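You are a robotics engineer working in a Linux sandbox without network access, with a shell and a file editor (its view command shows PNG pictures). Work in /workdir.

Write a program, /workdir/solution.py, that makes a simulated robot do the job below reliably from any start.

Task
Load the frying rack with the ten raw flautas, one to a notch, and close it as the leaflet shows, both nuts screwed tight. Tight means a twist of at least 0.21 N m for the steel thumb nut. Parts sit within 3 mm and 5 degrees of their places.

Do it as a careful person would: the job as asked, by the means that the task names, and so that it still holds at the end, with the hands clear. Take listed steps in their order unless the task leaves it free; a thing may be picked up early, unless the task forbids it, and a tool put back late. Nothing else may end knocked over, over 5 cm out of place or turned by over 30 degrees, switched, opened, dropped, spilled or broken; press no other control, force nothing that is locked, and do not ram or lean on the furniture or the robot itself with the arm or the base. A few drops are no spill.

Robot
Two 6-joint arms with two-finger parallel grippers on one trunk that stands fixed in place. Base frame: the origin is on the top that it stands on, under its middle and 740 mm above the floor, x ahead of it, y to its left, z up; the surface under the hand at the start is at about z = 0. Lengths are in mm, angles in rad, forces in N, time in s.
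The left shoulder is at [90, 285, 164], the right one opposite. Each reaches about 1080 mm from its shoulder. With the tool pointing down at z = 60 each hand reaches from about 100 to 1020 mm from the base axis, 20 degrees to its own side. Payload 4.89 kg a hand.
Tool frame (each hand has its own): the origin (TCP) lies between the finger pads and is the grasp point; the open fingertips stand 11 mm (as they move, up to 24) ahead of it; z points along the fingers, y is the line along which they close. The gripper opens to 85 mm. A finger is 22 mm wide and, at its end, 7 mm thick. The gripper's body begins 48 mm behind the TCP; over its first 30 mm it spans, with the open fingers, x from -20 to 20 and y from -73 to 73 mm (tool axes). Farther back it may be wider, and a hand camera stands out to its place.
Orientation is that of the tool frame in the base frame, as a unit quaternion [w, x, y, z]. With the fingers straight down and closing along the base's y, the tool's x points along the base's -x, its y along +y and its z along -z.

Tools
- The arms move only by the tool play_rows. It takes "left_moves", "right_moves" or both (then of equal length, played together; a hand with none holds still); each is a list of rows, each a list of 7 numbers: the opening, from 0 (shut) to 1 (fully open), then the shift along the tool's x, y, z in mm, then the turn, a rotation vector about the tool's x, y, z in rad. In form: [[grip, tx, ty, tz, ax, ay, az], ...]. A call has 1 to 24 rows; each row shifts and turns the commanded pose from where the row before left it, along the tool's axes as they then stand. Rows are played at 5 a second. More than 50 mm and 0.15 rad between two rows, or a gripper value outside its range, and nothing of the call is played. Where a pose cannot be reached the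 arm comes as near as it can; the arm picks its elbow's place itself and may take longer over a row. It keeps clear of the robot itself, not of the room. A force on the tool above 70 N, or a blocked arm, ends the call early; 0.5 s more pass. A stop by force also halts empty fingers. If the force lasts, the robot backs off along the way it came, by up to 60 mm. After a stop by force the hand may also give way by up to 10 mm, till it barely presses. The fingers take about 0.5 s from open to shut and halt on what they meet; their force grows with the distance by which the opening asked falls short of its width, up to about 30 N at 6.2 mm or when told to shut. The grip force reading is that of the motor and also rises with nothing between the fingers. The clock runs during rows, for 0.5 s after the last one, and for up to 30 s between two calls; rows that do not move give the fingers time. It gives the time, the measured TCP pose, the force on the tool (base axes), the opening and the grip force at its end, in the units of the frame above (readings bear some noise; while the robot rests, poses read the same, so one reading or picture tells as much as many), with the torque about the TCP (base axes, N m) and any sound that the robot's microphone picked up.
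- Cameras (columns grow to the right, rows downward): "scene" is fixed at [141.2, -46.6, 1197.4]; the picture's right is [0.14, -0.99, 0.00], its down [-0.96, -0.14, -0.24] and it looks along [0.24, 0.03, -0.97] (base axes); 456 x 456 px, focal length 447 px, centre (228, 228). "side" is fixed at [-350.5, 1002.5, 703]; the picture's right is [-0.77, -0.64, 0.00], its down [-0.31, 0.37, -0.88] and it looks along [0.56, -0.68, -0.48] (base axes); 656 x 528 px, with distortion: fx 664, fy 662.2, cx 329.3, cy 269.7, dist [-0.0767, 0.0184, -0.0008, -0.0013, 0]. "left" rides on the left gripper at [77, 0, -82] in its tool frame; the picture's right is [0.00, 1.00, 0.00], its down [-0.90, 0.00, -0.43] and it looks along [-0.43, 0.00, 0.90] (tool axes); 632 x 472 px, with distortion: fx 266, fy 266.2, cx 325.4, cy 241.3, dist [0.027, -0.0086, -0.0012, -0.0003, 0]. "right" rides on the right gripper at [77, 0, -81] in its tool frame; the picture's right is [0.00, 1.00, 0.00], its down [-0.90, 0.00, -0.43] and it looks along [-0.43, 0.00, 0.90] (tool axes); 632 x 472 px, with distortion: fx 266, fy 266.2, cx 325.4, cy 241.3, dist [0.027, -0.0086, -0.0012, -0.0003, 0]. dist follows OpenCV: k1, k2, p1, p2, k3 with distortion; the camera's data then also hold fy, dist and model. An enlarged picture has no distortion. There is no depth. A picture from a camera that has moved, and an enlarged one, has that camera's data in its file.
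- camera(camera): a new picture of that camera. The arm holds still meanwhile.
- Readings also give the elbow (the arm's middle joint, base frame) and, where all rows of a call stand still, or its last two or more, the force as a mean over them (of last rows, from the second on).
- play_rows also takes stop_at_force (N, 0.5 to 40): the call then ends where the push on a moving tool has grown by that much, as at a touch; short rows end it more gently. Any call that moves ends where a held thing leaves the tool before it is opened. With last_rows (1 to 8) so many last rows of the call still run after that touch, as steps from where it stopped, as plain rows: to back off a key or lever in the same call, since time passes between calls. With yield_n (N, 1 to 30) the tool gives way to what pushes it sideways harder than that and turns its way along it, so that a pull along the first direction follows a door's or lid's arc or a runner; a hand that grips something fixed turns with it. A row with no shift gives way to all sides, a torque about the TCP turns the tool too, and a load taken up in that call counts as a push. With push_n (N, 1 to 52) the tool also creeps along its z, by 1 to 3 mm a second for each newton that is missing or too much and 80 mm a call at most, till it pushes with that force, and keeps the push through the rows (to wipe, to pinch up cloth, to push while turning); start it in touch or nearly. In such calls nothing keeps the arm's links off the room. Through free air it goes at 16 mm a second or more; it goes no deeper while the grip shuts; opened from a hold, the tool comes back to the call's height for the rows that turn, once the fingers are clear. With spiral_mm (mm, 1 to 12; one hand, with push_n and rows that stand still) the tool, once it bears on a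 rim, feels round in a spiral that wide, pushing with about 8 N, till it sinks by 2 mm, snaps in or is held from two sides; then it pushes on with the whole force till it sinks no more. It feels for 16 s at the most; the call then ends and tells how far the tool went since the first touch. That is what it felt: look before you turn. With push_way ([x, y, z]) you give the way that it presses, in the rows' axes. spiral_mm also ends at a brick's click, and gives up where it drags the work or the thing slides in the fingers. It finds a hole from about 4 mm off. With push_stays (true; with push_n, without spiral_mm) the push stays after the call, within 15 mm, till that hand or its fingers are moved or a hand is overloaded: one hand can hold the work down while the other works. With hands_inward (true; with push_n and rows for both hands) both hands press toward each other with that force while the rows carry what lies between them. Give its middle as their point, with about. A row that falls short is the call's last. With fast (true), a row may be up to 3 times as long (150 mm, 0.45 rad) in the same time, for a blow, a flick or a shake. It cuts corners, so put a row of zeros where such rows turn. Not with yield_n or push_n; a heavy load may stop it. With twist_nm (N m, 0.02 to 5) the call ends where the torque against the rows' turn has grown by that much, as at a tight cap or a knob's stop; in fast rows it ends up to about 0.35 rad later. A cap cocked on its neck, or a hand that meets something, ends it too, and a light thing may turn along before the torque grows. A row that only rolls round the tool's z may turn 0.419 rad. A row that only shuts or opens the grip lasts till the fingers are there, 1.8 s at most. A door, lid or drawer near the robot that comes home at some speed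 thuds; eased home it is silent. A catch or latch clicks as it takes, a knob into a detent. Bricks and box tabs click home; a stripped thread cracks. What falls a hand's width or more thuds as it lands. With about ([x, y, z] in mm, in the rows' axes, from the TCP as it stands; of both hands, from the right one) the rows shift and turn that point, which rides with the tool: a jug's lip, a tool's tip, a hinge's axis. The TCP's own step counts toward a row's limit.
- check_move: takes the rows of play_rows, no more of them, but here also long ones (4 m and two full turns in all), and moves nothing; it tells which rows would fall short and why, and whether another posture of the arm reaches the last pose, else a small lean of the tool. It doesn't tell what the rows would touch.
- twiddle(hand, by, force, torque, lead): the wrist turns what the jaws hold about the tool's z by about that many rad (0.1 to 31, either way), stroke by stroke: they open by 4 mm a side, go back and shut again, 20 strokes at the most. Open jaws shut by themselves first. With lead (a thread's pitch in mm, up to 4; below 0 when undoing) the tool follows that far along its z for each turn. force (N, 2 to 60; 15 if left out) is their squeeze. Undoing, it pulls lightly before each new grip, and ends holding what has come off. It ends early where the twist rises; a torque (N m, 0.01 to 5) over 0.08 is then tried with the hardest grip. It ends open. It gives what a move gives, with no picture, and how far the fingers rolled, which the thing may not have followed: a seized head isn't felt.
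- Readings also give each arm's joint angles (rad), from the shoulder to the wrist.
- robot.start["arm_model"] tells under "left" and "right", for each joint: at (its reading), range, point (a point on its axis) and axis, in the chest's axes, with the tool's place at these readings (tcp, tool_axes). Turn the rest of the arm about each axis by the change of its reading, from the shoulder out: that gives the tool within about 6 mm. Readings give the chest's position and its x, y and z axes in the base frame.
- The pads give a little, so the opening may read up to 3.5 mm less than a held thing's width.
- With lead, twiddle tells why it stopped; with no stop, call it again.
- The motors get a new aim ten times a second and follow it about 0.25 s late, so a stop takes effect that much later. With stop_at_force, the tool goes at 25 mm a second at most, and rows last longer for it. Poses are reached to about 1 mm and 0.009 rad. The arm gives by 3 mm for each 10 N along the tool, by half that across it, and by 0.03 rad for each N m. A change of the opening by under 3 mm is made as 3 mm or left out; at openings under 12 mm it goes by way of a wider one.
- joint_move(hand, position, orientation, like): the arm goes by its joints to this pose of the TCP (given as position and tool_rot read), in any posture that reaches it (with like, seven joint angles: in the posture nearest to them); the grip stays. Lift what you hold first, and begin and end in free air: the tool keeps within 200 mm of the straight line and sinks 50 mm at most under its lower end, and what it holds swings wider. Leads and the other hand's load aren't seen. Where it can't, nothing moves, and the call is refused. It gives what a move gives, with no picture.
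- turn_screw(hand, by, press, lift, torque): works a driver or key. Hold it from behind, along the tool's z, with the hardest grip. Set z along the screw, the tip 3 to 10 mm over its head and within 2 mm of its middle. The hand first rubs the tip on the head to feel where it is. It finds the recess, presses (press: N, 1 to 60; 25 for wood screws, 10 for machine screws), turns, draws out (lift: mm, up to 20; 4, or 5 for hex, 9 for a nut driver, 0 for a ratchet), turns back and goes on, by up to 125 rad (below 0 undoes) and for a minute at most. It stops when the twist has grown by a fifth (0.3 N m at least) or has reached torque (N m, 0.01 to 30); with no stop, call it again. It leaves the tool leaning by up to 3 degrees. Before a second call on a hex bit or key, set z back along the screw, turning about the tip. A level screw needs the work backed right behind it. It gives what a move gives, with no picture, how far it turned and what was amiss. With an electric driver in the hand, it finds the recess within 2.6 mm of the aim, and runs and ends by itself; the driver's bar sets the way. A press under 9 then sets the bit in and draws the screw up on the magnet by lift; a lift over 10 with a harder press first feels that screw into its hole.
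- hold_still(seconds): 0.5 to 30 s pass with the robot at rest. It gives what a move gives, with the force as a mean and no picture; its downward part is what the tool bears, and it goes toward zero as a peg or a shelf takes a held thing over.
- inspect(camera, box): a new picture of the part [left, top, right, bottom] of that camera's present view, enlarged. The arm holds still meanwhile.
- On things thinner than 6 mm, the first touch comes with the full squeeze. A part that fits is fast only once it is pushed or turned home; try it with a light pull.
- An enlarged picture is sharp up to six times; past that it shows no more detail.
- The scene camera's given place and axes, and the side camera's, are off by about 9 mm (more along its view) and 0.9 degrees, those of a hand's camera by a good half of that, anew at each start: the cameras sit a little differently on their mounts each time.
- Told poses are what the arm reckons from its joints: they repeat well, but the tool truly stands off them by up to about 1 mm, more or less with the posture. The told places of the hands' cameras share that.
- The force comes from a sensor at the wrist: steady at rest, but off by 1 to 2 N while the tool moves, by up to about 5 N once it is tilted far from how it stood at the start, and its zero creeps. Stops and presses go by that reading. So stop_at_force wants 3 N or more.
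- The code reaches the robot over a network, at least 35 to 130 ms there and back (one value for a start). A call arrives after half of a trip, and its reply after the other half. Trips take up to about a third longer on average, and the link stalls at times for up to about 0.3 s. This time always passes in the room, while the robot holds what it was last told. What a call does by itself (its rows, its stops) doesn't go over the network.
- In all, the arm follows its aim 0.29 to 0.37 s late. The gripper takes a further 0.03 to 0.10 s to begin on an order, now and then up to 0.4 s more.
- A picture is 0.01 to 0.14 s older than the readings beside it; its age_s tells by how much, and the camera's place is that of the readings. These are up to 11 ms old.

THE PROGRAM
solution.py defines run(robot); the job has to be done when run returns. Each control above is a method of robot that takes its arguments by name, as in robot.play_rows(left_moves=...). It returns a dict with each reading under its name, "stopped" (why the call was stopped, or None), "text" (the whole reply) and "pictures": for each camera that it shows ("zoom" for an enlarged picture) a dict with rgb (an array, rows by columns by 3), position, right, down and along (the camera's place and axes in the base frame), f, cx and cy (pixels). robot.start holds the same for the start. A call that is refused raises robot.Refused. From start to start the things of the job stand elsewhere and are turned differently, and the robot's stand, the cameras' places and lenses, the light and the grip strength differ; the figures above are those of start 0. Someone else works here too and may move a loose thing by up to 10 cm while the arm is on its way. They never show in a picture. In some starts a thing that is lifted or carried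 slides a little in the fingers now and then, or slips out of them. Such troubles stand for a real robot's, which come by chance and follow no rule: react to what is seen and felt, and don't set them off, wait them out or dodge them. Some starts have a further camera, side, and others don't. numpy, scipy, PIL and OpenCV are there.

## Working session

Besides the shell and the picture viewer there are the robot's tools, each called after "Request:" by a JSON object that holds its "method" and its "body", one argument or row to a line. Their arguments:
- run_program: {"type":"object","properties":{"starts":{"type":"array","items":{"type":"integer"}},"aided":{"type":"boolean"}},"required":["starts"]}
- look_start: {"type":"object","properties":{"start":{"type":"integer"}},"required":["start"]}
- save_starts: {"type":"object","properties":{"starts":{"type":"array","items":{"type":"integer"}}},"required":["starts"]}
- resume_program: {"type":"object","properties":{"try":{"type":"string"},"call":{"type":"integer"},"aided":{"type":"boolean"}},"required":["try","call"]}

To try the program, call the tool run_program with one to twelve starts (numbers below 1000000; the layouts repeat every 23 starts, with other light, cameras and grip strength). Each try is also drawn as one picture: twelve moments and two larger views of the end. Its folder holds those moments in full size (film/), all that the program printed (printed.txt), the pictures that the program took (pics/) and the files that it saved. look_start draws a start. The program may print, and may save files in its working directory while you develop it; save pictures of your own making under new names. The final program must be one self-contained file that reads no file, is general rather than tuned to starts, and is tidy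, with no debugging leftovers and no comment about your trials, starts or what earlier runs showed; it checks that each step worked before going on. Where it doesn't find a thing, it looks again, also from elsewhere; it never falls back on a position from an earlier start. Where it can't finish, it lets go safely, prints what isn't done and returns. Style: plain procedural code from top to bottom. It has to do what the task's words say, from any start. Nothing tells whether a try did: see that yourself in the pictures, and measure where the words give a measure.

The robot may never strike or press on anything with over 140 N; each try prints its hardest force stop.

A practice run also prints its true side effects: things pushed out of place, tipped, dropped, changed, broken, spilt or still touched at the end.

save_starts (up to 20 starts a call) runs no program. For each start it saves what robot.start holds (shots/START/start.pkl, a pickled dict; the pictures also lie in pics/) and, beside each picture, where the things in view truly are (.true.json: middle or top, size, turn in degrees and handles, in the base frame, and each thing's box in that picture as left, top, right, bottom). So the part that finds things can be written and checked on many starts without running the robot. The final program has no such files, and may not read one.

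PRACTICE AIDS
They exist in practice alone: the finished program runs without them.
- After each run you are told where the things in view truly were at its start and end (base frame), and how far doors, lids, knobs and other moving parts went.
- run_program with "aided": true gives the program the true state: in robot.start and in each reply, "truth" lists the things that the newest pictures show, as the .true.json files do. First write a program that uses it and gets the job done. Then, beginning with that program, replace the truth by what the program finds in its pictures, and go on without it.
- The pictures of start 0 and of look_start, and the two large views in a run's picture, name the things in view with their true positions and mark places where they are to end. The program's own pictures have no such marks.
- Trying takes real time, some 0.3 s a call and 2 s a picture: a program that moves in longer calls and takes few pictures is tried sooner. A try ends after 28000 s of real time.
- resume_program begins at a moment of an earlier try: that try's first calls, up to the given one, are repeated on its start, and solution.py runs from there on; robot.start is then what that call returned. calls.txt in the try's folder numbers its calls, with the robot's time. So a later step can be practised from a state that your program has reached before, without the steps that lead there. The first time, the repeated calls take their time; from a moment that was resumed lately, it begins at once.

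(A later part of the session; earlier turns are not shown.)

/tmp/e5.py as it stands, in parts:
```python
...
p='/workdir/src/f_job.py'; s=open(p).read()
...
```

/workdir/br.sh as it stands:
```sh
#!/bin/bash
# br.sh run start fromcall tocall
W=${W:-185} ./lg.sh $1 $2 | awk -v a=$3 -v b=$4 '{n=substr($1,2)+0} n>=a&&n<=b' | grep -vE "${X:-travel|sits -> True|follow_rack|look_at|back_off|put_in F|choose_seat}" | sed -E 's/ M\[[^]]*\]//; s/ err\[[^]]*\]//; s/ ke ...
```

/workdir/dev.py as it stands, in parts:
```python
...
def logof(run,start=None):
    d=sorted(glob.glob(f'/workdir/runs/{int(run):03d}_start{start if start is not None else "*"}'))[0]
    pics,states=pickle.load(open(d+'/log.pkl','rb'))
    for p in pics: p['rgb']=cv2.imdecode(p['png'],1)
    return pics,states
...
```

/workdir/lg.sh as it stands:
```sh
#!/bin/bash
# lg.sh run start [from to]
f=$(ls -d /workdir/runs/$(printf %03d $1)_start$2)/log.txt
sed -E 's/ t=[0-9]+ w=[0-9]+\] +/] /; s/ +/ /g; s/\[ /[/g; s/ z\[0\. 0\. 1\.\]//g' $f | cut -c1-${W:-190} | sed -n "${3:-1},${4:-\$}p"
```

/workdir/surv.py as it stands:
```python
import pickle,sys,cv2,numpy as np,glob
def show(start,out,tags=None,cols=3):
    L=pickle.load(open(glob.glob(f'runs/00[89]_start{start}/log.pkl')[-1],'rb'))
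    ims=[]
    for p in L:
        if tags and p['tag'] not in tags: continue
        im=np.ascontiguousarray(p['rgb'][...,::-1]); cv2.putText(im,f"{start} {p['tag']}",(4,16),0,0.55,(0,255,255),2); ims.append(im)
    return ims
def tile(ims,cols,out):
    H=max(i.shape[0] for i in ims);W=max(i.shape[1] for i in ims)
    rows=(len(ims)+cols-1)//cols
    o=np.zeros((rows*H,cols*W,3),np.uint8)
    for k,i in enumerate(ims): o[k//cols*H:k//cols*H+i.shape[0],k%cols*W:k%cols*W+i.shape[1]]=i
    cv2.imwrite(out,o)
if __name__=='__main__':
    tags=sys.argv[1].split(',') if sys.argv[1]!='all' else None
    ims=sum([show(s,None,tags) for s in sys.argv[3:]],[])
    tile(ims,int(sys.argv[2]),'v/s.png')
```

```bash
cd /workdir && cat -n src/f_job.py | sed -n 1,290p
```

```text
     1	# ---------------------------------------------------------------- taking things
     2	WIDTH = {"flauta": 23.2, "spacer": 22, "nut": 27, "tier": 14, "grid": 44.4, "handle": 18}  # between the pads
     3	SPARE = {"flauta": 14, "spacer": 16, "nut": 15, "tier": 16, "grid": 10, "handle": 22}  # more opening to come near it
     4	RELEASE = {"flauta": 5, "spacer": 8, "nut": 9, "tier": 10, "grid": 8, "handle": 16}  # more opening to let it go
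     5	GIVE = {"flauta": (6, 0, 0.8, 0, 0.012, 0), "spacer": (4, 0, 3.5, 0, 0.1, 0), "nut": (4, 0, 3.5, 0, 0.1, 0),
     6	        "tier": (4, 0, 3.5, 0, 0.1, 0), "grid": (4, 0, 3.5, 0.03, 0.1, 0), "handle": (0.7, 0, 3.5, 0.08, 0.004, 0)}  # in a grip
     7	SOFT_GRIP = 21.7  # the opening that holds a flauta without denting it
     8	PITCHES = (-0.73, 1.02)  # between which the hand keeps off the table
     9	
    10	
    11	def holds(part):
    12	    if part["kind"] == "flauta":
    13	        return reading("grip_force") > 1.5 or reading("width") > 22.7
    14	    return abs(reading("width") - part["width"]) < 4.5
    15	
    16	
    17	def upright_pitch(axis):
    18	    """The hand's pitch at which a spacer or nut stands upright, by its axis in the tool's frame."""
    19	    return np.arctan2(axis[0], -axis[2])
    20	
    21	
    22	def detour(kind, axis):
    23	    """The cost of the leaning and the new grips that follow once a spacer or nut is held with this axis."""
    24	    pitch = wrap(upright_pitch(axis), np.pi if kind == "spacer" else 2 * np.pi)
    25	    if PITCHES[0] < pitch < PITCHES[1]:
    26	        return 0 if abs(pitch) < 0.03 else 1 + abs(pitch) + (kind == "nut")
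    27	    return 5 if PITCHES[0] - np.pi / 2 < pitch < PITCHES[1] + np.pi / 2 else 12
    28	
    29	
    30	def small_grips(part):
    31	    """Ways to take a spacer or nut: from any side if it stands; if it lies, across its axis or else by its ends."""
    32	    def fingertips(tip, yaw):
    33	        return raised(pointing(tip, yaw, pitch), floor + 2.5 + 11 * abs(np.sin(pitch)))
    34	
    35	    kind, middle, axis = part["kind"], place_of(part), part["frame"][:3, 2]
    36	    width, floor, stands = WIDTH[kind], part_skin(part)[:, 2].min(), abs(axis[2]) > 0.98
    37	    yaws = np.arange(24) * np.pi / 12 if stands else np.arctan2(axis[1], axis[0]) + np.array([0, np.pi])
    38	    for yaw, pitch in itertools.product(yaws, (0, 0.3, 0.5, 0.7, 0.9, 1, -0.3, -0.5, -0.66)):
    39	        hand = pointing(middle, yaw, pitch)[:3, :3]
    40	        cost = abs(pitch) + detour(kind, axis @ hand)
    41	        if stands:
    42	            yield cost, fingertips(middle + [0, 0, 3 if kind == "spacer" else -3], yaw), width
    43	            continue
    44	        yield cost, fingertips(middle + 5 * hand[:, 2], yaw), width
    45	        for aside, roll in itertools.product((-11, 0, 11) if kind == "spacer" else (0,), (-0.45, 0, 0.45)):
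    46	            tips = fingertips(middle + aside * axis + 4 * hand[:, 2], yaw)
    47	            yield abs(pitch) + abs(roll) + 9, nudged(tips, part["frame"], [0, 0, 0, 0, 0, roll]), width
    48	        if abs(axis[2]) < 0.2:
    49	            centre, length = (middle, 30) if kind == "spacer" else (middle - 4 * axis, 20)
    50	            yield abs(pitch) + 8, fingertips(centre, yaw + np.pi / 2), length
    51	
    52	
    53	def grips(part):
    54	    """Ways to take a part: their cost, the tool frame as shifted to the fingertips, and the width between the pads."""
    55	    kind = part["kind"]
    56	    if kind in SMALL:
    57	        return list(small_grips(part))
    58	    ways = {"flauta": [(0, 20, -4, 0.26), (1, 20, -3, 0.5), (2, 34, -4, 0.26), (4, 0, -5, 0), (4, -30, -5, 0),
    59	                       (7, 0, -2.5, 0), (8, 30, -2.5, 0), (9, 55, -3, 0)],
    60	            "tier": [(0, 0, -3, 0), (3, 0, 1.5, 0), (7, 30, 1.5, 0)], "handle": [(0, 0, 62, 0)],
    61	            "grid": [(cost, x, z, 0) for cost, z in ((0, -3), (3, 1.2)) for x in (-22.5, 22.5)]}[kind]
    62	    ends = [part["frame"] @ turn(z=angle + np.pi / 2 * (kind == "grid")) for angle in (0, np.pi)]
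    63	    return [(cost, end @ pointing([x, 0, z], 0, pitch), WIDTH[kind]) for cost, x, z, pitch in ways for end in ends]
    64	
    65	
    66	def effort(T):
    67	    """How awkward a tool frame is for the working arm."""
    68	    arm = posture(T)
    69	    return 99.0 if arm is None else 0.12 * arm[1] ** 2 + norm(T[:2, 3] - shoulder()[:2]) / 700
    70	
    71	
    72	def best_first(options, room):
    73	    """Goes through options that begin with their cost, the cheapest first. The function room gives an option's
    74	    clearance; a small one adds to its cost, and none rules it out."""
    75	    waiting, options = [], sorted((option for option in options if option[0] < 50), key=lambda option: option[0])
    76	    for option in options + [(np.inf,)]:
    77	        waiting.sort(key=lambda entry: entry[0])
    78	        while waiting and waiting[0][0] <= option[0]:
    79	            yield waiting.pop(0)[1]
    80	        free = room(option) if option[0] < np.inf else 0
    81	        if free > 1:
    82	            waiting.append((option[0] + 4 / min(free, 10) - 0.4, option))
    83	
    84	
    85	def hands_for(parts):
    86	    """Puts the hands to work in turn, first the one that suits these parts."""
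    87	    sides = np.array([place_of(part)[1] for part in parts])
    88	    left_first = sides.max() > -100 if parts[0]["kind"] == "flauta" else sides.mean() > 150
    89	    for hand in ("left", "right") if left_first else ("right", "left"):
    90	        use(hand, wide=max(sides * SIDE[hand]) > 200)
    91	        yield hand
    92	
    93	
    94	def way_in(frames, opening, solids):
    95	    """The least clearance of the empty hand at these tool frames and on its way to the first of them."""
    96	    free = np.inf
    97	    for T in frames + [frames[0] @ shift(z=-back) for back in (25, 60, 130)]:
    98	        free = min(free, clearance(T, opening, solids)) if free > 1 else free
    99	    return free
   100	
   101	
   102	def choose_grip(parts):
   103	    """The part to take, the tool frame to take it with and its width there, with a hand opened for it; or None."""
   104	    for hand in hands_for(parts):
   105	        options = []
   106	        for part in parts:
   107	            for (cost, tips, width), tight in itertools.product(grips(part), (False, True)):
   108	                grip = raised(tips, 2.2 + 11 * abs(tips[2, 0])) @ shift(z=-fingertip(width))
   109	                cost += effort(grip) + 2 * part.get("failures", 0) + 5 * tight
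   110	                options.append((cost, part, grip, width, width + (5.5 if tight else SPARE[part["kind"]])))
   111	        for _, part, grip, width, opening in itertools.islice(
   112	                best_first(options, lambda option: way_in([option[2]], option[4], obstacles(option[1]))), 150):
   113	            if abs(opening - S["opening"][hand]) > 0.1:
   114	                set_opening(opening)
   115	            if reachable(*(grip @ shift(z=z) for z in (-130, -60, 6))):
   116	                return part, grip, width
   117	    return None
   118	
   119	
   120	def drag(part):
   121	    """Draws a part out of a spot that is too tight for the fingers, with their shut tips pressed lightly on its top."""
   122	    points = part_skin(part)
   123	    top, things = np.append(place_of(part)[:2], points[:, 2].max()), obstacles(part)[1:]
   124	    ways = [30 * np.array([np.cos(angle), np.sin(angle), 0]) for angle in np.arange(12) * np.pi / 6]
   125	    ways = [way for way in ways if min(gap(points + share * way + [0, 0, 3], things) for share in (0.3, 0.6, 1)) > -1]
   126	    forget(part)
   127	    for _ in hands_for([part]):
   128	        options, solids = [], obstacles()
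   129	        for way, yaw, pitch in itertools.product(ways, np.arange(8) * np.pi / 4, (0, 0.4, 0.8)):
   130	            T = pointing(top + [0, 0, 11 * np.sin(pitch)], yaw, pitch) @ shift(x=-11 * bool(pitch), z=-fingertip(0))
   131	            room = gap((top + 2 * way)[None], things, 60)
   132	            options.append((effort(T) + 2 * pitch - room / 8, T, way))
   133	        set_opening(0)
   134	        for _, T, way in itertools.islice(
   135	                best_first(options, lambda option: way_in([option[1], shift(*option[2]) @ option[1]], 0, solids)), 60):
   136	            if reachable(T @ shift(z=-130), T, shift(*way) @ T):
   137	                travel(T @ shift(z=-60))
   138	                if not feel(shift(z=5) @ T, 4) and feel(shift(z=-4) @ T, 3, step=0.6):
   139	                    feel(shift(*way) @ aim(), 10, step=2.5)
   140	                return
   141	
   142	
   143	def take(parts):
   144	    """Takes the handiest of these parts."""
   145	    choice, kind = choose_grip(parts), parts[0]["kind"]
   146	    if not choice or choice[0].get("failures", 0) > 2:
   147	        drag(choice[0] if choice else parts[0])
   148	        raise Setback("the fingers had no room round a " + kind)
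   149	    part, grip, width = choice
   150	    on_part, pictures = inverse(part["frame"]) @ grip, []
   151	    part.update(failures=part.get("failures", 0) + 1, width=width, tries=0)
   152	    part.pop("bound for", None)
   153	    travel(grip @ shift(z=-130))
   154	    for back, slack in ((130, 4.0), (45, 1.5)):
   155	        if pictures and feel(grip @ shift(z=-back), 5):
   156	            raise Setback("the hand met something above the " + kind)
   157	        pictures.append(shoot(part_skin(part), 35 if kind in SMALL else 18))
   158	        if not refit(part, pictures, slack):
   159	            forget(part)
   160	            raise Setback("the %s isn't where it was" % kind)
   161	        grip = part["frame"] @ on_part
   162	    move(grip @ shift(z=-40))
   163	    if feel(grip, 4, step=3.5) and norm(tool()[:3, 3] - grip[:3, 3]) > 2.5:
   164	        raise Setback("the fingers met something beside the " + kind)
   165	    opening = S["opening"][S["hand"]]
   166	    set_opening(SOFT_GRIP if kind == "flauta" else 0)
   167	    if not holds(part):
   168	        set_opening(opening)
   169	        raise Setback("the fingers missed the " + kind)
   170	    in_hand = inverse(on_part)
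   171	    in_hand[[0, 2], 3] = apply(inverse(tool()), place_of(part))[[0, 2]]
   172	    if kind in SMALL and width == WIDTH[kind]:
   173	        axis = in_hand[:3, 2] * (-1 if kind == "spacer" and in_hand[2, 2] > 0 else 1)
   174	        in_hand = shift(in_hand[0, 3], 0, in_hand[2, 3]) @ turn(y=np.arctan2(axis[0], axis[2]))
   175	    part.setdefault("home", part["frame"])
   176	    part["in hand"], S["held"] = in_hand, part
   177	    move(shift(z=12) @ aim(), shift(z=12) @ aim() @ shift(z=-100 if kind in SMALL else -40))
   178	
   179	
   180	def look_in_hand(picture):
   181	    """Sees whether the held part has slid between the fingers, and where to. Of a flauta only the half before the
   182	    fingers shows well, and only its slide along itself matters."""
   183	    part = S["held"]
   184	    kind, about, covers = part["kind"], tool() @ shift(z=fingertip(part["width"]) - 6), []
   185	    if kind == "flauta":
   186	        about, covers = part["frame"], [dict(box(-50, 50, -30, 30, -60, 60), frame=about @ shift(x=-55))]
   187	    give, play_in_grip = np.array(GIVE[kind]), np.array([0, 0.15, 0, 0.002, 0, 0.002])
   188	    kept = fit(part, [picture], 0.1 * give + play_in_grip, about, covers)
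   189	    slid = fit(dict(part, frame=shift(z=-give[2]) @ part["frame"]), [picture], give + play_in_grip, about, covers)
   190	    found = slid if slid["likeness"] > kept["likeness"] + 0.1 else kept
   191	    if found["likeness"] > 0.25:
   192	        part.update({"frame": found["frame"], "in hand": inverse(tool()) @ found["frame"]})
   193	    return found["likeness"] > 0.25
   194	
   195	
   196	def let_go():
   197	    set_opening(S["held"]["width"] + RELEASE[S["held"]["kind"]])
   198	    S["held"] = None
   199	
   200	
   201	# ---------------------------------------------------------------- putting things down
   202	THREAD_START = 8.0  # how far above its seat a nut begins to bite
   203	SEAM = 89.5  # the height on the posts at which the thread ends and parts may catch
   204	PITCH_OF_THREAD, TWIST = 1.25, 0.32  # mm a turn, and N m: half as much again as counts as tight
   205	
   206	
   207	def free_spots(part):
   208	    """Tool frames, with their costs, that put the held spacer or nut on the table as nearly upright as can be."""
   209	    in_hand, things = part["in hand"], obstacles()[1:]
   210	    upright = upright_pitch(in_hand[:3, 2])
   211	    pitch = next(p for p in upright + np.array([0, 1, -1, 2, -2]) * np.pi / 2 if PITCHES[0] < p < PITCHES[1])
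   212	    for x, y in itertools.product(range(200, 480, 25), range(-510, 60, 25)):
   213	        spot = np.array([x, y, 10.0])
   214	        free = gap(spot[None], things, 110)
   215	        for yaw in np.arange(8) * np.pi / 4 if free > 30 else ():
   216	            T = pointing([0, 0, 0], yaw, pitch)
   217	            lowest = apply(T @ in_hand, kind_skin(part["kind"]))[:, 2].min()
   218	            T = shift(*np.array([x, y, -lowest]) - apply(T, in_hand[:3, 3]) * [1, 1, 0]) @ T
   219	            yield effort(T) + norm(spot - [330, -200, 10]) / 250 + 120 / free, T
   220	
   221	
   222	def handy(part, solids):
   223	    """Whether a spacer or nut is so placed that the hand has ample room for one of the best grips on it."""
   224	    ways = grips(part)
   225	    least = min(cost for cost, _, _ in ways)
   226	    frames = (tips @ shift(z=-fingertip(width)) for cost, tips, width in ways if cost < least + 0.2)
   227	    return any(way_in([T], WIDTH[part["kind"]] + SPARE[part["kind"]], solids) > 8 and effort(T) < 1.2 for T in frames)
   228	
   229	
   230	def set_down():
   231	    """Puts the held part down for a new grip: a small one on a free spot, any other where it came from."""
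   232	    def room(option):
   233	        T, width = option[1], part["width"] + RELEASE[kind]
   234	        free = min(5 * clearance(T, width, [TABLE]), clearance(T, width, things, True) - 12)
   235	        return free if free > 1 and handy(dict(part, frame=T @ part["in hand"]), things) else 0
   236	
   237	    part, things = S["held"], obstacles()[1:]
   238	    kind = part["kind"]
   239	    look_in_hand(shoot(part_skin(part), 35))
   240	    goals = [part["home"] @ inverse(part["in hand"])]
   241	    if kind in SMALL:
   242	        goals = (T for _, T in itertools.islice(best_first(free_spots(part), room), 60))
   243	    for goal in goals:
   244	        if reachable(shift(z=60) @ goal, goal, goal @ shift(z=-60)):
   245	            travel(shift(z=60) @ goal)
   246	            if not feel(shift(z=6) @ goal, 4):
   247	                feel(shift(z=-4) @ goal, 3, step=1.0)
   248	            let_go()
   249	            T = part["frame"]
   250	            if kind in SMALL:
   251	                axis = T[:3, 2] * ([0, 0, 1] if abs(T[2, 2]) > 0.7 else [1, 1, 0])
   252	                T[:3, :3] = Rotation.align_vectors([axis], [T[:3, 2]])[0].as_matrix() @ T[:3, :3]
   253	            part.update(failures=-2, askew=False)
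   254	            move(aim() @ shift(z=-60))
   255	            return
   256	    raise GiveUp("there is no free spot for the " + kind)
   257	
   258	
   259	def choose_seat(seat):
   260	    """The turn of the held part on its seat that suits the arm best, and how far above the seat it is let go."""
   261	    def room(option):
   262	        width, strokes = WIDTH[kind] + RELEASE[kind], (0.8, -0.8) if kind == "nut" else ()
   263	        free = clearance(option[1], width, solids) + (1 if kind == "flauta" else 0)
   264	        way = [shift(z=z) @ option[1] for z in (15, 40, 80)] + [option[1] @ turn(z=angle) for angle in strokes]
   265	        return min([free] + [clearance(T, width, solids) + 2 for T in way if free > 1])
   266	
   267	    part = S["held"]
   268	    kind, solids, options = part["kind"], obstacles(), []
   269	    angles = np.arange(0, 6.28, np.pi / 12 if kind in SMALL else np.pi)
   270	    for angle, drop in itertools.product(angles, range(0, 24, 2) if kind == "spacer" else [0]):
   271	        goal = shift(z=drop) @ S["rack"]["frame"] @ seat @ turn(z=angle) @ inverse(part["in hand"])
   272	        if norm(lean_and_yaw(goal)[0]) < (0.05 if kind == "nut" else 1.1):
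   273	            options.append((effort(goal) + drop / 10, goal, seat @ turn(z=angle), drop))
   274	    for _, goal, turned, drop in itertools.islice(best_first(options, room), 30):
   275	        if reachable(shift(z=120) @ goal, goal):
   276	            return turned, drop
   277	    return None
   278	
   279	
   280	def over_seat(part, seat, rise, aside=(0.0, 0.0)):
   281	    """The tool frame that has the part so far above its seat, and aside along x and y."""
   282	    return shift(*aside, rise) @ S["rack"]["frame"] @ seat @ inverse(part["in hand"])
   283	
   284	
   285	def height_over(seat):
   286	    return place_of(S["held"])[2] - apply(S["rack"]["frame"], seat[:3, 3])[2]
   287	
   288	
   289	def slide_down(seat, rises, rest):
   290	    """Lowers the held part along the posts, through these rises, till it bears at about the rise rest. Where it
```

```bash
cd /workdir && cat -n src/f_job.py | sed -n 290,560p
```

```text
   290	    """Lowers the held part along the posts, through these rises, till it bears at about the rise rest. Where it
   291	    catches, it is rubbed to and fro under a light push, each time along another line."""
   292	    def bears():
   293	        return reading("force")[2] - hanging[2] > 2
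   294	
   295	    part, hanging, aside, strokes = S["held"], reading("force"), np.zeros(2), 0
   296	    for rise in rises:
   297	        while feel(over_seat(part, seat, rise, aside), 3, step=2.0) or bears():
   298	            caught, first = height_over(seat), strokes
   299	            while strokes == first or bears():
   300	                strokes += 1
   301	                if caught < rest + (12 if strokes > 16 else 6 if strokes > 4 else 0):
   302	                    return
   303	                if strokes > 16:
   304	                    raise Setback("the %s catches on a post" % part["kind"])
   305	                way = (1.7 + 0.1 * strokes) * np.array([np.cos(2.4 * strokes), np.sin(2.4 * strokes)])
   306	                play([over_seat(part, seat, caught - 1.5, aside + np.sin(phase) * way)
   307	                      for phase in np.arange(11) * np.pi / 5])
   308	            aside += 0.12 * (reading("force") - hanging)[:2]
   309	    if rises[-1] > rest:
   310	        feel(over_seat(part, seat, rest - 3, aside), 3, step=1.0)
   311	
   312	
   313	def put_in(seat, drop):
   314	    """Lowers the held part onto its seat in the rack, or to drop above it, and lets it go."""
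   315	    part = S["held"]
   316	    kind, underside = part["kind"], apply(seat, kind_skin(part["kind"]))[:, 2].min()
   317	    high, low = POST_TOP + 40 - underside, 24 if kind == "flauta" else POST_TOP + 10 - underside
   318	    part["tries"] += 1
   319	    part["bound for"] = seat
   320	    travel(over_seat(part, seat, high))
   321	    for rise, slack, margin in ((high, 2.0, 90), (low, 0.8, 50)):
   322	        if rise == low and feel(over_seat(part, seat, low), 4):
   323	            raise Setback("the %s met something above the rack" % kind)
   324	        picture = shoot(part_skin(part), margin)
   325	        follow_rack(picture, slack, kind != "flauta")
   326	        if not look_in_hand(picture) and rise == low:
   327	            raise Setback("the %s doesn't show between the fingers" % kind)
   328	    S["rack is"] = "known"
   329	    move(over_seat(part, seat, low - 3))
   330	    if kind == "flauta":
   331	        feel(over_seat(part, seat, 0), 3, step=2.0)
   332	        if height_over(seat) > 9:
   333	            raise Setback("the flauta didn't go into its notch")
   334	    else:
   335	        rest = THREAD_START if kind == "nut" else drop
   336	        last = rest if drop > 3 else rest + 4
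   337	        stops = np.array([POST_TOP - 2, POST_TOP - 6, SEAM + 3, SEAM - 1.5, SEAM - 5]) - underside
   338	        slide_down(seat, [*stops[stops > last + 1], last], rest)
   339	    if kind != "nut":
   340	        let_go()
   341	    S["held"] = None
   342	    count_as_seated(part)
   343	    if kind != "nut":
   344	        move(over_seat(part, seat, max(low + 25, 70)))
   345	
   346	
   347	def count_as_seated(part):
   348	    """Takes a part to be on the seat that it was bound for, till a look tells otherwise."""
   349	    seat = part.pop("bound for")
   350	    part.update(seat=seat, frame=S["rack"]["frame"] @ seat, placings=part.get("placings", 0) + 1, askew=False)
   351	    if part["kind"] != "nut":
   352	        S["to confirm"] = [other for other in parts_of(part["kind"]) if "seat" in other and (
   353	            other is part or part["kind"] == "flauta" and abs(other["seat"][2, 3] - seat[2, 3]) < 1)]
   354	
   355	
   356	def confirm():
   357	    """Sees that the parts just placed sit on their seats, from up to three sides; one that doesn't is loose again."""
   358	    kind = S["to confirm"][0]["kind"]
   359	    points = np.concatenate([part_skin(part) for part in S["to confirm"]])
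   360	    for twist in (None, 0.0, 0.9):
   361	        picture = shoot(points, 50) if twist is None else look_at(points.mean(0), 280, 130, twist)
   362	        if picture:
   363	            follow_rack(picture, 1.5, False)
   364	            found = [fitted(part, [picture], 1.5 if twist is None else 3.5, solids_but(part)) for part in S["to confirm"]]
   365	            astray = [(part, seen) for part, seen in zip(S["to confirm"], found) if not sits(part, seen)]
   366	            S["to confirm"] = [part for part, _ in astray]
   367	        if not S["to confirm"]:
   368	            return
   369	    S["to confirm"] = []
   370	    for part, seen in astray:
   371	        del part["seat"]
   372	        part.update(frame=seen["frame"], askew=True)
   373	        if seen["likeness"] < LEAST_LIKENESS[kind] - 0.1:
   374	            forget(part)
   375	    raise Setback("a %s isn't on its seat" % kind)
   376	
   377	
   378	def sits(part, seen):
   379	    """Whether a part is seen where it counts as seated. Notches and posts leave it play in one direction at most."""
   380	    along, across, up = abs((inverse(part["frame"]) @ seen["frame"])[:3, 3])
   381	    return (seen["likeness"] > LEAST_LIKENESS[part["kind"]] - 0.2 and along < 1.8 + 0.6 * part["placings"]
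   382	            and across < 5 and up < 3.5)
   383	
   384	
   385	def twiddle(by):
   386	    """Turns the nut between the fingers by so many rad, or till it is tight. Gives whether the twist got there."""
   387	    reply = call("twiddle", hand=S["hand"], by=by, force=15, torque=TWIST, lead=np.copysign(PITCH_OF_THREAD, by))
   388	    S["opening"][S["hand"]], S["aim"][S["hand"]] = float(reading("width")), tool()
   389	    return "torque" in (reply["stopped"] or "")
   390	
   391	
   392	def screw_on(nut):
   393	    """Gives the nut that was last put on a post some turns. It is tight once the twist is reached on its seat."""
   394	    if "rise" in nut:
   395	        over = over_seat(nut, nut["seat"], 70)
   396	        if norm(tool()[:3, 3] - over[:3, 3]) > 15:
   397	            travel(over)
   398	        set_opening(WIDTH["nut"] + SPARE["nut"])
   399	        picture = shoot(part_skin(nut), 60)
   400	        follow_rack(picture, 1.0, True)
   401	        lifted = dict(nut, frame=shift(z=nut["rise"]) @ nut["frame"])
   402	        seen = fit(lifted, [picture], [0.7, 0.7, 2.5, 0, 0, 0], others=solids_but(nut))
   403	        if seen["likeness"] < 0.35:
   404	            forget(nut)
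   405	            raise Setback("the nut isn't on its post")
   406	        nut["rise"] = place_of(seen)[2] - place_of(nut)[2]
   407	        if nut["stopped"] and nut["rise"] < 2.5:
   408	            nut["tight"] = True
   409	            return
   410	        grip = seen["frame"] @ inverse(nut["in hand"])
   411	        move(shift(z=25) @ grip)
   412	        if feel(grip, 4, step=3.5):
   413	            raise Setback("the fingers met something beside the nut")
   414	        if nut["stopped"]:
   415	            twiddle(-6)
   416	    nut.update(rise=nut.get("rise", THREAD_START), stopped=False)
   417	    before = tool()[2, 3]
   418	    nut["stopped"] = twiddle(25)
   419	    nut["rise"] = max(nut["rise"] + tool()[2, 3] - before, 0)
   420	    move(over_seat(nut, nut["seat"], 70))
   421	
   422	
   423	# ---------------------------------------------------------------- the job
   424	
   425	def leaflet():
   426	    """What goes into the rack, in its order: the kind of each part and its seat in the rack's frame."""
   427	    def flautas(z):
   428	        return [("flauta", flat(x, 0, z, np.pi / 2)) for x in NOTCHES]
   429	
   430	    def pair(kind, z):
   431	        return [(kind, shift(x, 0, z)) for x in (-POST, POST)]
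   432	
   433	    return (flautas(25.5) + pair("spacer", 28.5) + [("tier", shift(z=43.5))] + flautas(63.5) + pair("spacer", 66.5)
   434	            + [("grid", shift(z=81.5)), ("handle", shift(z=89.5))] + pair("nut", 108.5))
   435	
   436	
   437	def steps_left():
   438	    done = [part["seat"][:3, 3] for part in S["parts"] if "seat" in part and part.get("tight", part["kind"] != "nut")]
   439	    return [(kind, seat) for kind, seat in leaflet() if not any(norm(seat[:3, 3] - place) < 1 for place in done)]
   440	
   441	
   442	def work_on(kind, seat):
   443	    """Does what comes next on the way to getting a part of this kind onto its seat."""
   444	    if S["rack is"] == "lost":
   445	        if S["held"] and kind in PLATES:
   446	            set_down()
   447	        find_rack()
   448	    if S["to confirm"]:
   449	        return confirm()
   450	    for nut in parts_of("nut"):
   451	        if "seat" in nut and not nut.get("tight"):
   452	            return screw_on(nut)
   453	    if not S["held"]:
   454	        search(SMALL if kind in SMALL else PLATES if kind in PLATES else [kind], [kind], True)
   455	        if not loose(kind):
   456	            raise GiveUp("no %s is to be found" % kind)
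   457	        in_the_way = [part for part in loose(kind) if distance(SHAPES["base"][0], apply(
   458	            inverse(S["rack"]["frame"]), part_skin(part) * [1, 1, 0])).min() < 8]
   459	        take(in_the_way or loose(kind))
   460	    choice = S["held"]["tries"] < 3 and choose_seat(seat)
   461	    if choice:
   462	        put_in(*choice)
   463	    else:
   464	        set_down()
   465	
   466	
   467	def back_off():
   468	    """Takes the hand out of whatever it was doing. A part that was lost right over its seat may well be on it."""
   469	    part = S["held"]
   470	    over_it = part and "bound for" in part and norm((S["rack"]["frame"] @ part["bound for"] - part["frame"])[:2, 3]) < 6
   471	    if part and not holds(part):
   472	        S["held"] = None
   473	        if over_it:
   474	            part.update(rise=THREAD_START, stopped=False)
   475	            count_as_seated(part)
   476	        else:
   477	            forget(part)
   478	    elif part and part["tries"] == 2:
   479	        S["rack is"] = "lost"
   480	    ways_out = [raised(aim(), 190), aim() @ shift(z=-70)][::1 if over_it else -1] if aim()[2, 3] < 190 else []
   481	    for T in itertools.islice(filter(passes, ways_out), 1):
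   482	        play(route([T], 15.0))
   483	
   484	
   485	def set_up(robot):
   486	    start = robot.start
   487	    rack = dict(kind="base", frame=shift(340, 20))
   488	    S.update(robot=robot, reading=start, hand="right", held=None, parts=[], rack=rack, aim={}, floor={},
   489	             opening={hand: FULL_OPENING for hand in SIDE}, mount={hand: np.eye(4) for hand in SIDE},
   490	             shoulders={hand: np.add(start["arm_model"][hand]["point"][0], start["chest position"]) for hand in SIDE})
   491	    S["to confirm"], S["rack is"] = [], "lost"
   492	    S["lens"] = {hand: start["pictures"][hand] for hand in SIDE}
   493	    S["last seen"] = {kind: np.array([380.0, -330] if kind not in SMALL else [190.0, -330]) for kind in COUNT}
   494	    S["last seen"]["flauta"] = np.array([360.0, 290])
   495	
   496	
   497	def survey():
   498	    """Calibrates both cameras and finds all parts."""
   499	    use("right")
   500	    find_rack()
   501	    if missing("base"):
   502	        S["parts"].append(S["rack"])
   503	    calibrate()
   504	    search(PLATES, PLATES, False)
   505	    if loose(*PLATES) and missing("tray"):
   506	        find_tray()
   507	    search(SMALL, SMALL, False)
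   508	    use("left")
   509	    calibrate()
   510	    search(["flauta"], ["flauta"], False)
   511	    S["rack is"] = "known"
   512	
   513	
   514	def load_and_close():
   515	    attempts, troubled, surveyed = [], False, False
   516	    while steps_left():
   517	        attempts.append(len(steps_left()))
   518	        if attempts.count(attempts[-1]) > 20:
   519	            raise GiveUp("a %s wouldn't go into its place" % steps_left()[0][0])
   520	        try:
   521	            if troubled:
   522	                back_off()
   523	            if not surveyed:
   524	                survey()
   525	            surveyed, troubled = True, False
   526	            work_on(*steps_left()[0])
   527	        except Setback as setback:
   528	            print("Trying again:", setback)
   529	            troubled = True
   530	
   531	
   532	def stand_clear():
   533	    """Puts down what is still held and takes both hands aside."""
   534	    try:
   535	        back_off()
   536	        if S["held"]:
   537	            set_down()
   538	        use("left")
   539	        use("right")
   540	    except (GiveUp, Setback) as why:
   541	        print("The hands aren't clear:", why)
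   542	
   543	
   544	def run(robot):
   545	    set_up(robot)
   546	    try:
   547	        load_and_close()
   548	        print("The rack is loaded and closed, and both nuts are tight.")
   549	    except GiveUp as why:
   550	        print("Stopped, as %s. Not yet in place: %s." % (why, ", ".join(kind for kind, _ in steps_left())))
   551	    stand_clear()
```

```bash
cd /workdir && ls runs/ | tail -12; for s in 154 141 139 147; do echo == $s; wc -l runs/026_start$s/log.txt; cat runs/026_start$s/printed.txt | uniq -c | cut -c1-200 | head -50; done
```

```text
024_start106
024_start127
024_start128
024_start98
025_start144
025_start150
025_start151
025_start152
026_start139
026_start141
026_start147
026_start154
== 154
592 runs/026_start154/log.txt
      3 Trying again: the flauta left the fingers
      3 Trying again: the fingers met something beside the flauta
      1 Trying again: the fingers had no room round a flauta
      3 Trying again: the fingers met something beside the flauta
      1 Trying again: the fingers had no room round a flauta
      3 Trying again: the fingers met something beside the flauta
      1 Trying again: the fingers had no room round a flauta
      3 Trying again: the fingers met something beside the flauta
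      1 Trying again: the fingers had no room round a flauta
      2 Trying again: the fingers met something beside the flauta
      1 Stopped, as a flauta wouldn't go into its place. Not yet in place: flauta, flauta, flauta, spacer, spacer, tier, flauta, flauta, flauta, flauta, flauta, spacer, spacer, grid, handle, nut, nut.
== 141
346 runs/026_start141/log.txt
      3 Trying again: the flauta left the fingers
      3 Trying again: the fingers missed the flauta
      1 Trying again: the fingers had no room round a flauta
      3 Trying again: the fingers missed the flauta
      1 Trying again: the fingers had no room round a flauta
      2 Trying again: the flauta left the fingers
      1 Trying again: the arm can't get where it was sent
      1 Trying again: the fingers met something beside the flauta
      1 Stopped, as a flauta wouldn't go into its place. Not yet in place: flauta, flauta, flauta, flauta, flauta, spacer, spacer, tier, flauta, flauta, flauta, flauta, flauta, spacer, spacer, grid, h
== 139
1361 runs/026_start139/log.txt
      2 Trying again: the flauta left the fingers
      1 Trying again: the tier left the fingers
      1 Trying again: the flauta left the fingers
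      1 Trying again: the grid left the fingers
      1 Trying again: the rack isn't where it was
      1 Stopped, as the rack isn't to be found. Not yet in place: handle, nut, nut.
== 147
4871 runs/026_start147/log.txt
      1 Trying again: the flauta left the fingers
      1 Trying again: the flauta isn't where it was
      1 Trying again: the flauta left the fingers
      2 Trying again: the spacer left the fingers
      1 Trying again: play_rows was refused: row 6 steps farther than a row can; nothing moved
      1 Trying again: the tier left the fingers
      2 Trying again: the fingers had no room round a tier
      3 Trying again: the fingers missed the flauta
      1 Trying again: the flauta isn't where it was
      2 Trying again: the fingers missed the flauta
      1 Trying again: the fingers had no room round a flauta
      2 Trying again: the fingers missed the flauta
      1 Stopped, as no spacer is to be found. Not yet in place: spacer, grid, handle, nut, nut.
```

```bash
cd /workdir && cat dev.py show.py res.py ed.py
```

```text
"""offline helpers: exec the modules, load pictures, draw overlays"""
import glob,pickle,sys,time
for f in sorted(glob.glob('/workdir/src/[a-y]_*.py')): exec(compile(open(f).read(),f,'exec'))
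from surv import tile
np.set_printoptions(precision=2,suppress=True,linewidth=170)
def raw(p,c=np.zeros(6)):
    T=np.eye(4); T[:3,:3]=Rotation.from_matrix(np.stack([p['right'],p['down'],p['along']],1)).as_matrix(); T[:3,3]=p['position']
    return (dict(rgb=p['rgb'],frame=T@shift(*c[:3])@turn(*c[3:]),f=p['f'],centre=np.array([p['cx'],p['cy']])-0.5,hands=[],tag=p.get('tag')))
def survey_pics(start):
    return {p['tag']:p for p in pickle.load(open(sorted(glob.glob(f'/workdir/runs/00[89]_start{start}/log.pkl'))[-1],'rb'))}
def overlay(pic,parts,others=(),gamma=0.7,show=None,text='',scale=1):
    im=np.ascontiguousarray((255*(pic['rgb'][...,::-1]/255.)**gamma).astype(np.uint8))
    if scale!=1: im=cv2.resize(im,None,fx=scale,fy=scale,interpolation=cv2.INTER_CUBIC)
    P=lambda q: tuple(int(round(v)) for v in (q+0.5)*scale-0.5)
    if show:
        for q in edges(pic,dict(parts[0],kind=show) if parts else dict(kind=show,frame=shift(*centre_of(pic))))['pixels']: u,v=P(q); im[min(v,im.shape[0]-1),min(u,im.shape[1]-1)]=(255,255,0)
    for part in parts:
        pts,w=seen_outline(pic,part,others)
        if not len(pts): continue
        m=match(pic,part,pts,w)[1]; ok=abs(m)<1.7*leeway(pic,part)
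        for q,o in zip(project(pic,pts),ok): cv2.circle(im,P(q),1,(0,255,0) if o else (255,0,255),-1)
        cv2.putText(im,f"{part['kind'][:3]} {likeness(pic,part,others):.2f}",P(project(pic,part['frame'][:3,3])+[12,-12]),0,0.45,(0,255,255),1)
    cv2.putText(im,text,(4,16),0,0.55,(0,255,255),2)
    return im
def pose(part):
    F=part['frame']; return f"{part['kind']} {F[:3,3].round(1)} yaw {np.degrees(heading(F)):.1f} z-axis {F[:3,2].round(2)} like {part.get('likeness',0):.2f}"
def calibrated(s,run='010'):
    r,LOG=pickle.load(open(f'/workdir/runs/{run}_start{s}/log.pkl','rb')); cal=pickle.load(open(f'/workdir/v/cal{s}.pkl','rb'))
    out=[]
    for p in LOG:
        x=cal[p['hand']]; out.append(dict(p,frame=p['tool']@CAMERA@shift(*x[:3])@turn(*x[3:6])))
    return dict(r,frame=flat(*cal['right'][6:10])),out
def centre_of(p,z=0): return on_level(p,np.array([315.5,235.5]),z)
def logof(run,start=None):
    d=sorted(glob.glob(f'/workdir/runs/{int(run):03d}_start{start if start is not None else "*"}'))[0]
    pics,states=pickle.load(open(d+'/log.pkl','rb'))
    for p in pics: p['rgb']=cv2.imdecode(p['png'],1)
    return pics,states
def enter(p):
    S.clear(); S.update(pickle.loads(pickle.dumps(p['state']))); return p
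def ortho(p,F,u0,u1,v0,v1,res,grid=10,gamma=0.8):
    """rectify onto the x-y plane of frame F (x to the right, y up)"""
    X,Y=np.meshgrid(np.arange(u0,u1,res),np.arange(v1,v0,-res))
    uv=project(p,apply(F,np.stack([X,Y,0*X],-1).reshape(-1,3))).reshape(*X.shape,2).astype(np.float32)
    im=cv2.remap(np.ascontiguousarray((255*(p['rgb'][...,::-1]/255.)**gamma).astype(np.uint8)),uv[...,0],uv[...,1],cv2.INTER_CUBIC)
    for x in np.arange(np.ceil(u0/grid)*grid,u1,grid):
        for y in np.arange(np.ceil(v0/grid)*grid,v1,grid): cv2.circle(im,(int(round((x-u0)/res)),int(round((v1-y)/res))),1,(0,255,0),-1)
        if round(x/grid)%2==0: cv2.putText(im,'%d'%x,(int((x-u0)/res)-8,12),0,0.4,(0,255,255),1)
    for y in np.arange(np.ceil(v0/grid)*grid,v1,grid):
        if round(y/grid)%2==0: cv2.putText(im,'%d'%y,(0,int((v1-y)/res)+4),0,0.4,(0,255,255),1)
    return im
"""show.py run start cols n n n...  -> v/s.png with the state AFTER each picture (next picture's state) overlaid; suffix r = raw"""
exec(open('/workdir/dev.py').read())
run,start,cols,*ns=sys.argv[1:]
pics,states=logof(run,start); ims=[]
for n in ns:
    p=pics[int(n.rstrip('r'))]; enter(p)
    if n.endswith('r'): ims.append(overlay(p,[],text=n)); continue
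    im=None; parts=[q for q in S['parts'] if in_view(p,project(p,place_of(q)),-150)]
    im=overlay(p,[],text=n)
    for q in parts:
        oth=solids_but(q); pts,w=seen_outline(p,q,oth)
        if len(pts)<3: continue
        ok=abs(match(p,q,pts,w)[1])<1.7*leeway(p,q)
        for uv,o in zip(project(p,pts),ok): cv2.circle(im,tuple(int(round(v)) for v in uv),1,(0,255,0) if o else (255,0,255),-1)
    ims.append(im)
tile(ims,int(cols),'v/s.png')
"""res.py run start call [main.py]: builds solution.py that resumes with the state saved at that call"""
import sys,pickle,glob,base64,zlib,subprocess
run,start,call=sys.argv[1:4]
d=glob.glob(f'/workdir/runs/{int(run):03d}_start{start}')[0]
pics,states=pickle.load(open(d+'/log.pkl','rb'))
if call=='?': print({k:sum('seat' in p for p in v['parts']) for k,v in states.items()}); sys.exit()
st=states[int(call)]; st.setdefault('aim',{}); st.setdefault('to confirm',[]); st.setdefault('rack is','known'); [p.setdefault('placings',1) for p in st['parts'] if 'seat' in p]; st.setdefault('floor',dict(left=0.2,right=0.9))
packed=base64.b64encode(zlib.compress(pickle.dumps(st))).decode()
body=open(sys.argv[4]).read() if len(sys.argv)>4 else '''def go():
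    global survey
    survey = lambda: None
    load_and_close(); stand_clear()
'''
open('/tmp/resume.py','w').write(body+f'\ndef main(robot):\n    resume(robot, "{packed}")\n    DEV["calls"] = {call}\n    go()\n')
subprocess.run(['python3','/workdir/build.py','hooks.py','/tmp/resume.py'],cwd='/workdir')
def sub(name,old,new,count=1):
    import glob
    p=glob.glob(f'/workdir/src/{name}_*.py')[0] if len(name)==1 else name
    s=open(p).read(); assert s.count(old)>=1,('NOT FOUND',old[:70]); assert count!=1 or s.count(old)==1,('MANY',old[:70])
    open(p,'w').write(s.replace(old,new))
def func(name,fn,new):
    """replace a whole top-level function"""
    import glob,re
    p=glob.glob(f'/workdir/src/{name}_*.py')[0]; s=open(p).read()
    m=re.search(r'^def '+fn+r'\(.*?(?=\n\n\n\S|\n*\Z)',s,re.S|re.M); assert m,fn
    open(p,'w').write(s[:m.start()]+new.strip('\n')+s[m.end():])
```

```bash
cd /workdir && W=170 ./br.sh 26 154 0 130 | head -90
```

```text
[2] find_rack
[6] candidates -> base 0: [382. -21. -8.]0.85 [382. -21. -8.]0.85 [383. -10. -7.]0.68 [379. -44. -7.]0.65 [384. 1. -7.]0.64 [379. -56. -7.]0.62
[6] find_rack -> base[381.8 -21.5 0. ] yaw84.8 L0.00
[6] calibrate
[30] calibrate -> [-2.03 2.96 -8.15] [5.86 -1.91 -3.48] base[383.8 -24.4 0.4] yaw85.0 L0.00
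[34] candidates -> grid 20: [420. -346. 19.]0.82 [421. -325. 18.]0.64 [421. -367. 17.]0.64 [421. -387. 17.]0.56 [421. -305. 18.]0.55 [315. -345. 19.]0.37
[34] candidates -> tier 20: [315. -345. 20.]0.77 [315. -345. 20.]0.77 [420. -345. 19.]0.62 [315. -373. 19.]0.45 [315. -317. 19.]0.43 [315. -308. 19.]0.37
[34] candidates -> handle 8: [493. -345. 7.]0.87 [493. -345. 7.]0.87 [363. -332. 3.]0.36 [363. -333. 6.]0.36 [363. -354. -0.]0.32
[38] candidates -> tray 0: [363. -345. 2.]0.64 [337. -345. 2.]0.54
[42] candidates -> spacer 0: [217. -154. 14.]0.94 [221. -360. 24.]0.94 [149. -374. 14.]0.79 [233. -212. 21.]0.63
[42] candidates -> nut 0: [204. -487. 14.]0.90 [195. -411. 14.]0.80 [204. -486. 16.]0.48 [204. -490. 8.]0.47 [195. -412. 8.]0.43 [195. -411. 14.]0.40
[46] note spacer[221.4 -359.5 24.4] yaw0.1 z[-0.06 0.06 1. ] L0.94 -> False ['spacer[221.2 -359.9 23.4] yaw-4.6 z[-0.05 0.06 1. ] L0.44', 'spacer[221.1 -360. 23.4] yaw0.1
[50] note spacer[233.2 -211.7 21.1] yaw-0.6 z[1. -0.01 0.06] L0.63 -> False ['spacer[234.1 -209. 8.1] yaw-0.4 z[1. -0. 0.06] L0.11', 'spacer[234. -212.2 22.6] yaw2.0 z[0.
[54] candidates -> spacer 0: 
[58] candidates -> spacer 0: [252. -81. 14.]0.87 [252. -81. 14.]0.87 [94. 54. 11.]0.41
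[63] candidates -> spacer 0: [290. -411. 21.]0.50 [342. -419. 33.]0.48
[67] candidates -> spacer 0: 
[67] note spacer[290. -411.3 20.7] yaw87.5 z[0.01 1. 0.04] L0.50 -> False ['spacer[269.4 -353.4 40.6] yaw0.0 z[0.04 0. 1. ] L0.08', 'spacer[298.1 -350.6 25. ] yaw-0.0 z[0
[71] candidates -> spacer 0: 
[71] note spacer[342. -418.7 32.9] yaw92.0 z[-0. 1. 0.03] L0.48 -> False ['spacer[355.2 -484.2 41.9] yaw-0.0 z[-0.01 -0.01 1. ] L0.08', 'spacer[327.8 -508.1 14. ] yaw-0.0
[75] candidates -> spacer 0: [446. -345. 25.]0.63 [446. -306. 23.]0.60 [445. -261. 32.]0.44
[79] note spacer[446. -345. 24.7] yaw1.3 z[1. 0.02 0.09] L0.63 -> False ['spacer[445.7 -344.1 27.1] yaw1.4 z[1. 0.02 0.09] L0.06', 'spacer[446.1 -345.2 23.9] yaw1.5 z[0.9
[83] note spacer[446. -305.7 23.5] yaw-0.1 z[1. -0. 0.09] L0.60 -> False ['spacer[446.6 -310.2 19.2] yaw-0.3 z[1. -0.01 0.09] L0.09', 'spacer[445.4 -304.4 28.6] yaw-1.8 z
[87] candidates -> spacer 0: 
[87] note spacer[444.9 -261.2 32.3] yaw2.3 z[0.99 0.03 0.1 ] L0.44 -> False ['spacer[505. -285.8 27.4] yaw-0.0 z[-0. -0.01 1. ] L0.22', 'spacer[505. -270.4 26.7] yaw0.0 z
[91] candidates -> spacer 0: [456. -390. 24.]0.55 [456. -390. 23.]0.55 [401. -377. 21.]0.54 [456. -371. 23.]0.51
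[95] candidates -> spacer 0: 
[95] note spacer[456.3 -389.8 23.5] yaw179.7 z[1. -0.01 -0.03] L0.55 -> False ['spacer[454. -324.5 27.9] yaw-0.0 z[-0.01 0.03 1. ] L0.05', 'spacer[454.7 -309.6 27.6] yaw-
[99] candidates -> spacer 0: 
[99] note spacer[400.6 -377.1 20.8] yaw-87.5 z[-0.01 1. -0.08] L0.54 -> False ['spacer[397.5 -301.4 25.7] yaw-0.0 z[0.03 0.03 1. ] L0.12', 'spacer[362.8 -315.5 29.3] yaw-
[103] candidates -> spacer 0: 
[103] note spacer[456.3 -370.7 23. ] yaw-179.9 z[1. -0. -0.03] L0.51 -> False ['spacer[481.9 -306.3 27.6] yaw-0.0 z[-0.02 -0.02 1. ] L0.04', 'spacer[479.8 -297.2 27.4] ya
[107] candidates -> spacer 0: [444. -428. 32.]0.48
[111] candidates -> spacer 0: [453. -334. 23.]0.43 [448. -436. 38.]0.40
[111] note spacer[444.5 -427.8 32.4] yaw-5.5 z[0.99 -0.08 0.06] L0.48 -> False ['spacer[456.1 -348.5 26.1] yaw-0.0 z[-0.04 -0.01 1. ] L0.12', 'spacer[444.2 -341.7 25.5] y
[115] candidates -> spacer 0: 
[119] candidates -> spacer 0: 
[123] candidates -> spacer 0: [339. 190. 11.]0.58 [388. 191. 11.]0.54
[129] candidates -> spacer 0: [334. 232. 12.]0.43 [335. 182. 11.]0.41
[129] note spacer[339.4 189.8 10.8] yaw4.0 z[1. 0.07 0. ] L0.58 -> False ['spacer[322.1 232.7 15.8] yaw-0.0 L0.11', 'spacer[342. 234.6 15.4] yaw-0.0 L0.20']
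```

```bash
cd /workdir && ls runs/026_start154/ && python3 - <<'E'
exec(open('/workdir/dev.py').read())
pics,states=logof(26,154)
print([(p['n'],p['call']) for p in pics[:20]])
E
python3 show.py 26 154 2 9 10 11 13; cat runs/026_start154/*.txt | grep -i -E "spacer|true" | head -20 | cut -c1-400
```

```text
calls.txt
film
film.png
log.pkl
log.txt
pics
printed.txt
solution.py
[(0, 6), (1, 10), (2, 14), (3, 18), (4, 22), (5, 26), (6, 30), (7, 34), (8, 38), (9, 42), (10, 46), (11, 50), (12, 54), (13, 58), (14, 63), (15, 67), (16, 71), (17, 75), (18, 79), (19, 83)]
[42 t=47 w=70]  candidates -> spacer 0: [ 217. -154.   14.]0.94 [ 221. -360.   24.]0.94 [ 149. -374.   14.]0.79 [ 233. -212.   21.]0.63
[46 t=58 w=86]  note spacer[ 221.4 -359.5   24.4] yaw0.1 z[-0.06  0.06  1.  ] L0.94 -> False ['spacer[ 221.2 -359.9   23.4] yaw-4.6 z[-0.05  0.06  1.  ] L0.44', 'spacer[ 221.1 -360.    23.4] yaw0.1 z[-0.05  0.07  1.  ] L0.42']
[50 t=61 w=90]  note spacer[ 233.2 -211.7   21.1] yaw-0.6 z[ 1.   -0.01  0.06] L0.63 -> False ['spacer[ 234.1 -209.     8.1] yaw-0.4 z[ 1.   -0.    0.06] L0.11', 'spacer[ 234.  -212.2   22.6] yaw2.0 z[ 0.99 -0.04  0.16] L0.07']
[54 t=65 w=99]  candidates -> spacer 0: 
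[58 t=74 w=113]  candidates -> spacer 0: [252. -81.  14.]0.87 [252. -81.  14.]0.87 [94. 54. 11.]0.41
[63 t=82 w=125]  candidates -> spacer 0: [ 290. -411.   21.]0.50 [ 342. -419.   33.]0.48
[67 t=89 w=133]  candidates -> spacer 0: 
[67 t=89 w=133]  note spacer[ 290.  -411.3   20.7] yaw87.5 z[0.01 1.   0.04] L0.50 -> False ['spacer[ 269.4 -353.4   40.6] yaw0.0 z[0.04 0.   1.  ] L0.08', 'spacer[ 298.1 -350.6   25. ] yaw-0.0 z[0.02 0.01 1.  ] L0.05']
[71 t=93 w=140]  candidates -> spacer 0: 
[71 t=93 w=140]  note spacer[ 342.  -418.7   32.9] yaw92.0 z[-0.    1.    0.03] L0.48 -> False ['spacer[ 355.2 -484.2   41.9] yaw-0.0 z[-0.01 -0.01  1.  ] L0.08', 'spacer[ 327.8 -508.1   14. ] yaw-0.0 z[0. 0. 1.] L0.06']
[75 t=98 w=150]  candidates -> spacer 0: [ 446. -345.   25.]0.63 [ 446. -306.   23.]0.60 [ 445. -261.   32.]0.44
[79 t=106 w=158]  note spacer[ 446.  -345.    24.7] yaw1.3 z[1.   0.02 0.09] L0.63 -> False ['spacer[ 445.7 -344.1   27.1] yaw1.4 z[1.   0.02 0.09] L0.06', 'spacer[ 446.1 -345.2   23.9] yaw1.5 z[0.99 0.01 0.1 ] L0.07']
[83 t=108 w=160]  note spacer[ 446.  -305.7   23.5] yaw-0.1 z[ 1.   -0.    0.09] L0.60 -> False ['spacer[ 446.6 -310.2   19.2] yaw-0.3 z[ 1.   -0.01  0.09] L0.09', 'spacer[ 445.4 -304.4   28.6] yaw-1.8 z[0.99 0.   0.1 ] L0.07']
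[87 t=112 w=167]  candidates -> spacer 0: 
[87 t=112 w=167]  note spacer[ 444.9 -261.2   32.3] yaw2.3 z[0.99 0.03 0.1 ] L0.44 -> False ['spacer[ 505.  -285.8   27.4] yaw-0.0 z[-0.   -0.01  1.  ] L0.22', 'spacer[ 505.  -270.4   26.7] yaw0.0 z[ 0.03 -0.02  1.  ] L0.10']
[91 t=117 w=176]  candidates -> spacer 0: [ 456. -390.   24.]0.55 [ 456. -390.   23.]0.55 [ 401. -377.   21.]0.54 [ 456. -371.   23.]0.51
[95 t=123 w=183]  candidates -> spacer 0: 
[95 t=123 w=183]  note spacer[ 456.3 -389.8   23.5] yaw179.7 z[ 1.   -0.01 -0.03] L0.55 -> False ['spacer[ 454.  -324.5   27.9] yaw-0.0 z[-0.01  0.03  1.  ] L0.05', 'spacer[ 454.7 -309.6   27.6] yaw-0.0 z[-0.    0.01  1.  ] L0.06']
[99 t=127 w=189]  candidates -> spacer 0: 
[99 t=127 w=189]  note spacer[ 400.6 -377.1   20.8] yaw-87.5 z[-0.01  1.   -0.08] L0.54 -> False ['spacer[ 397.5 -301.4   25.7] yaw-0.0 z[0.03 0.03 1.  ] L0.12', 'spacer[ 362.8 -315.5   29.3] yaw-0.0 z[-0.03 -0.    1.  ] L0.10']
```

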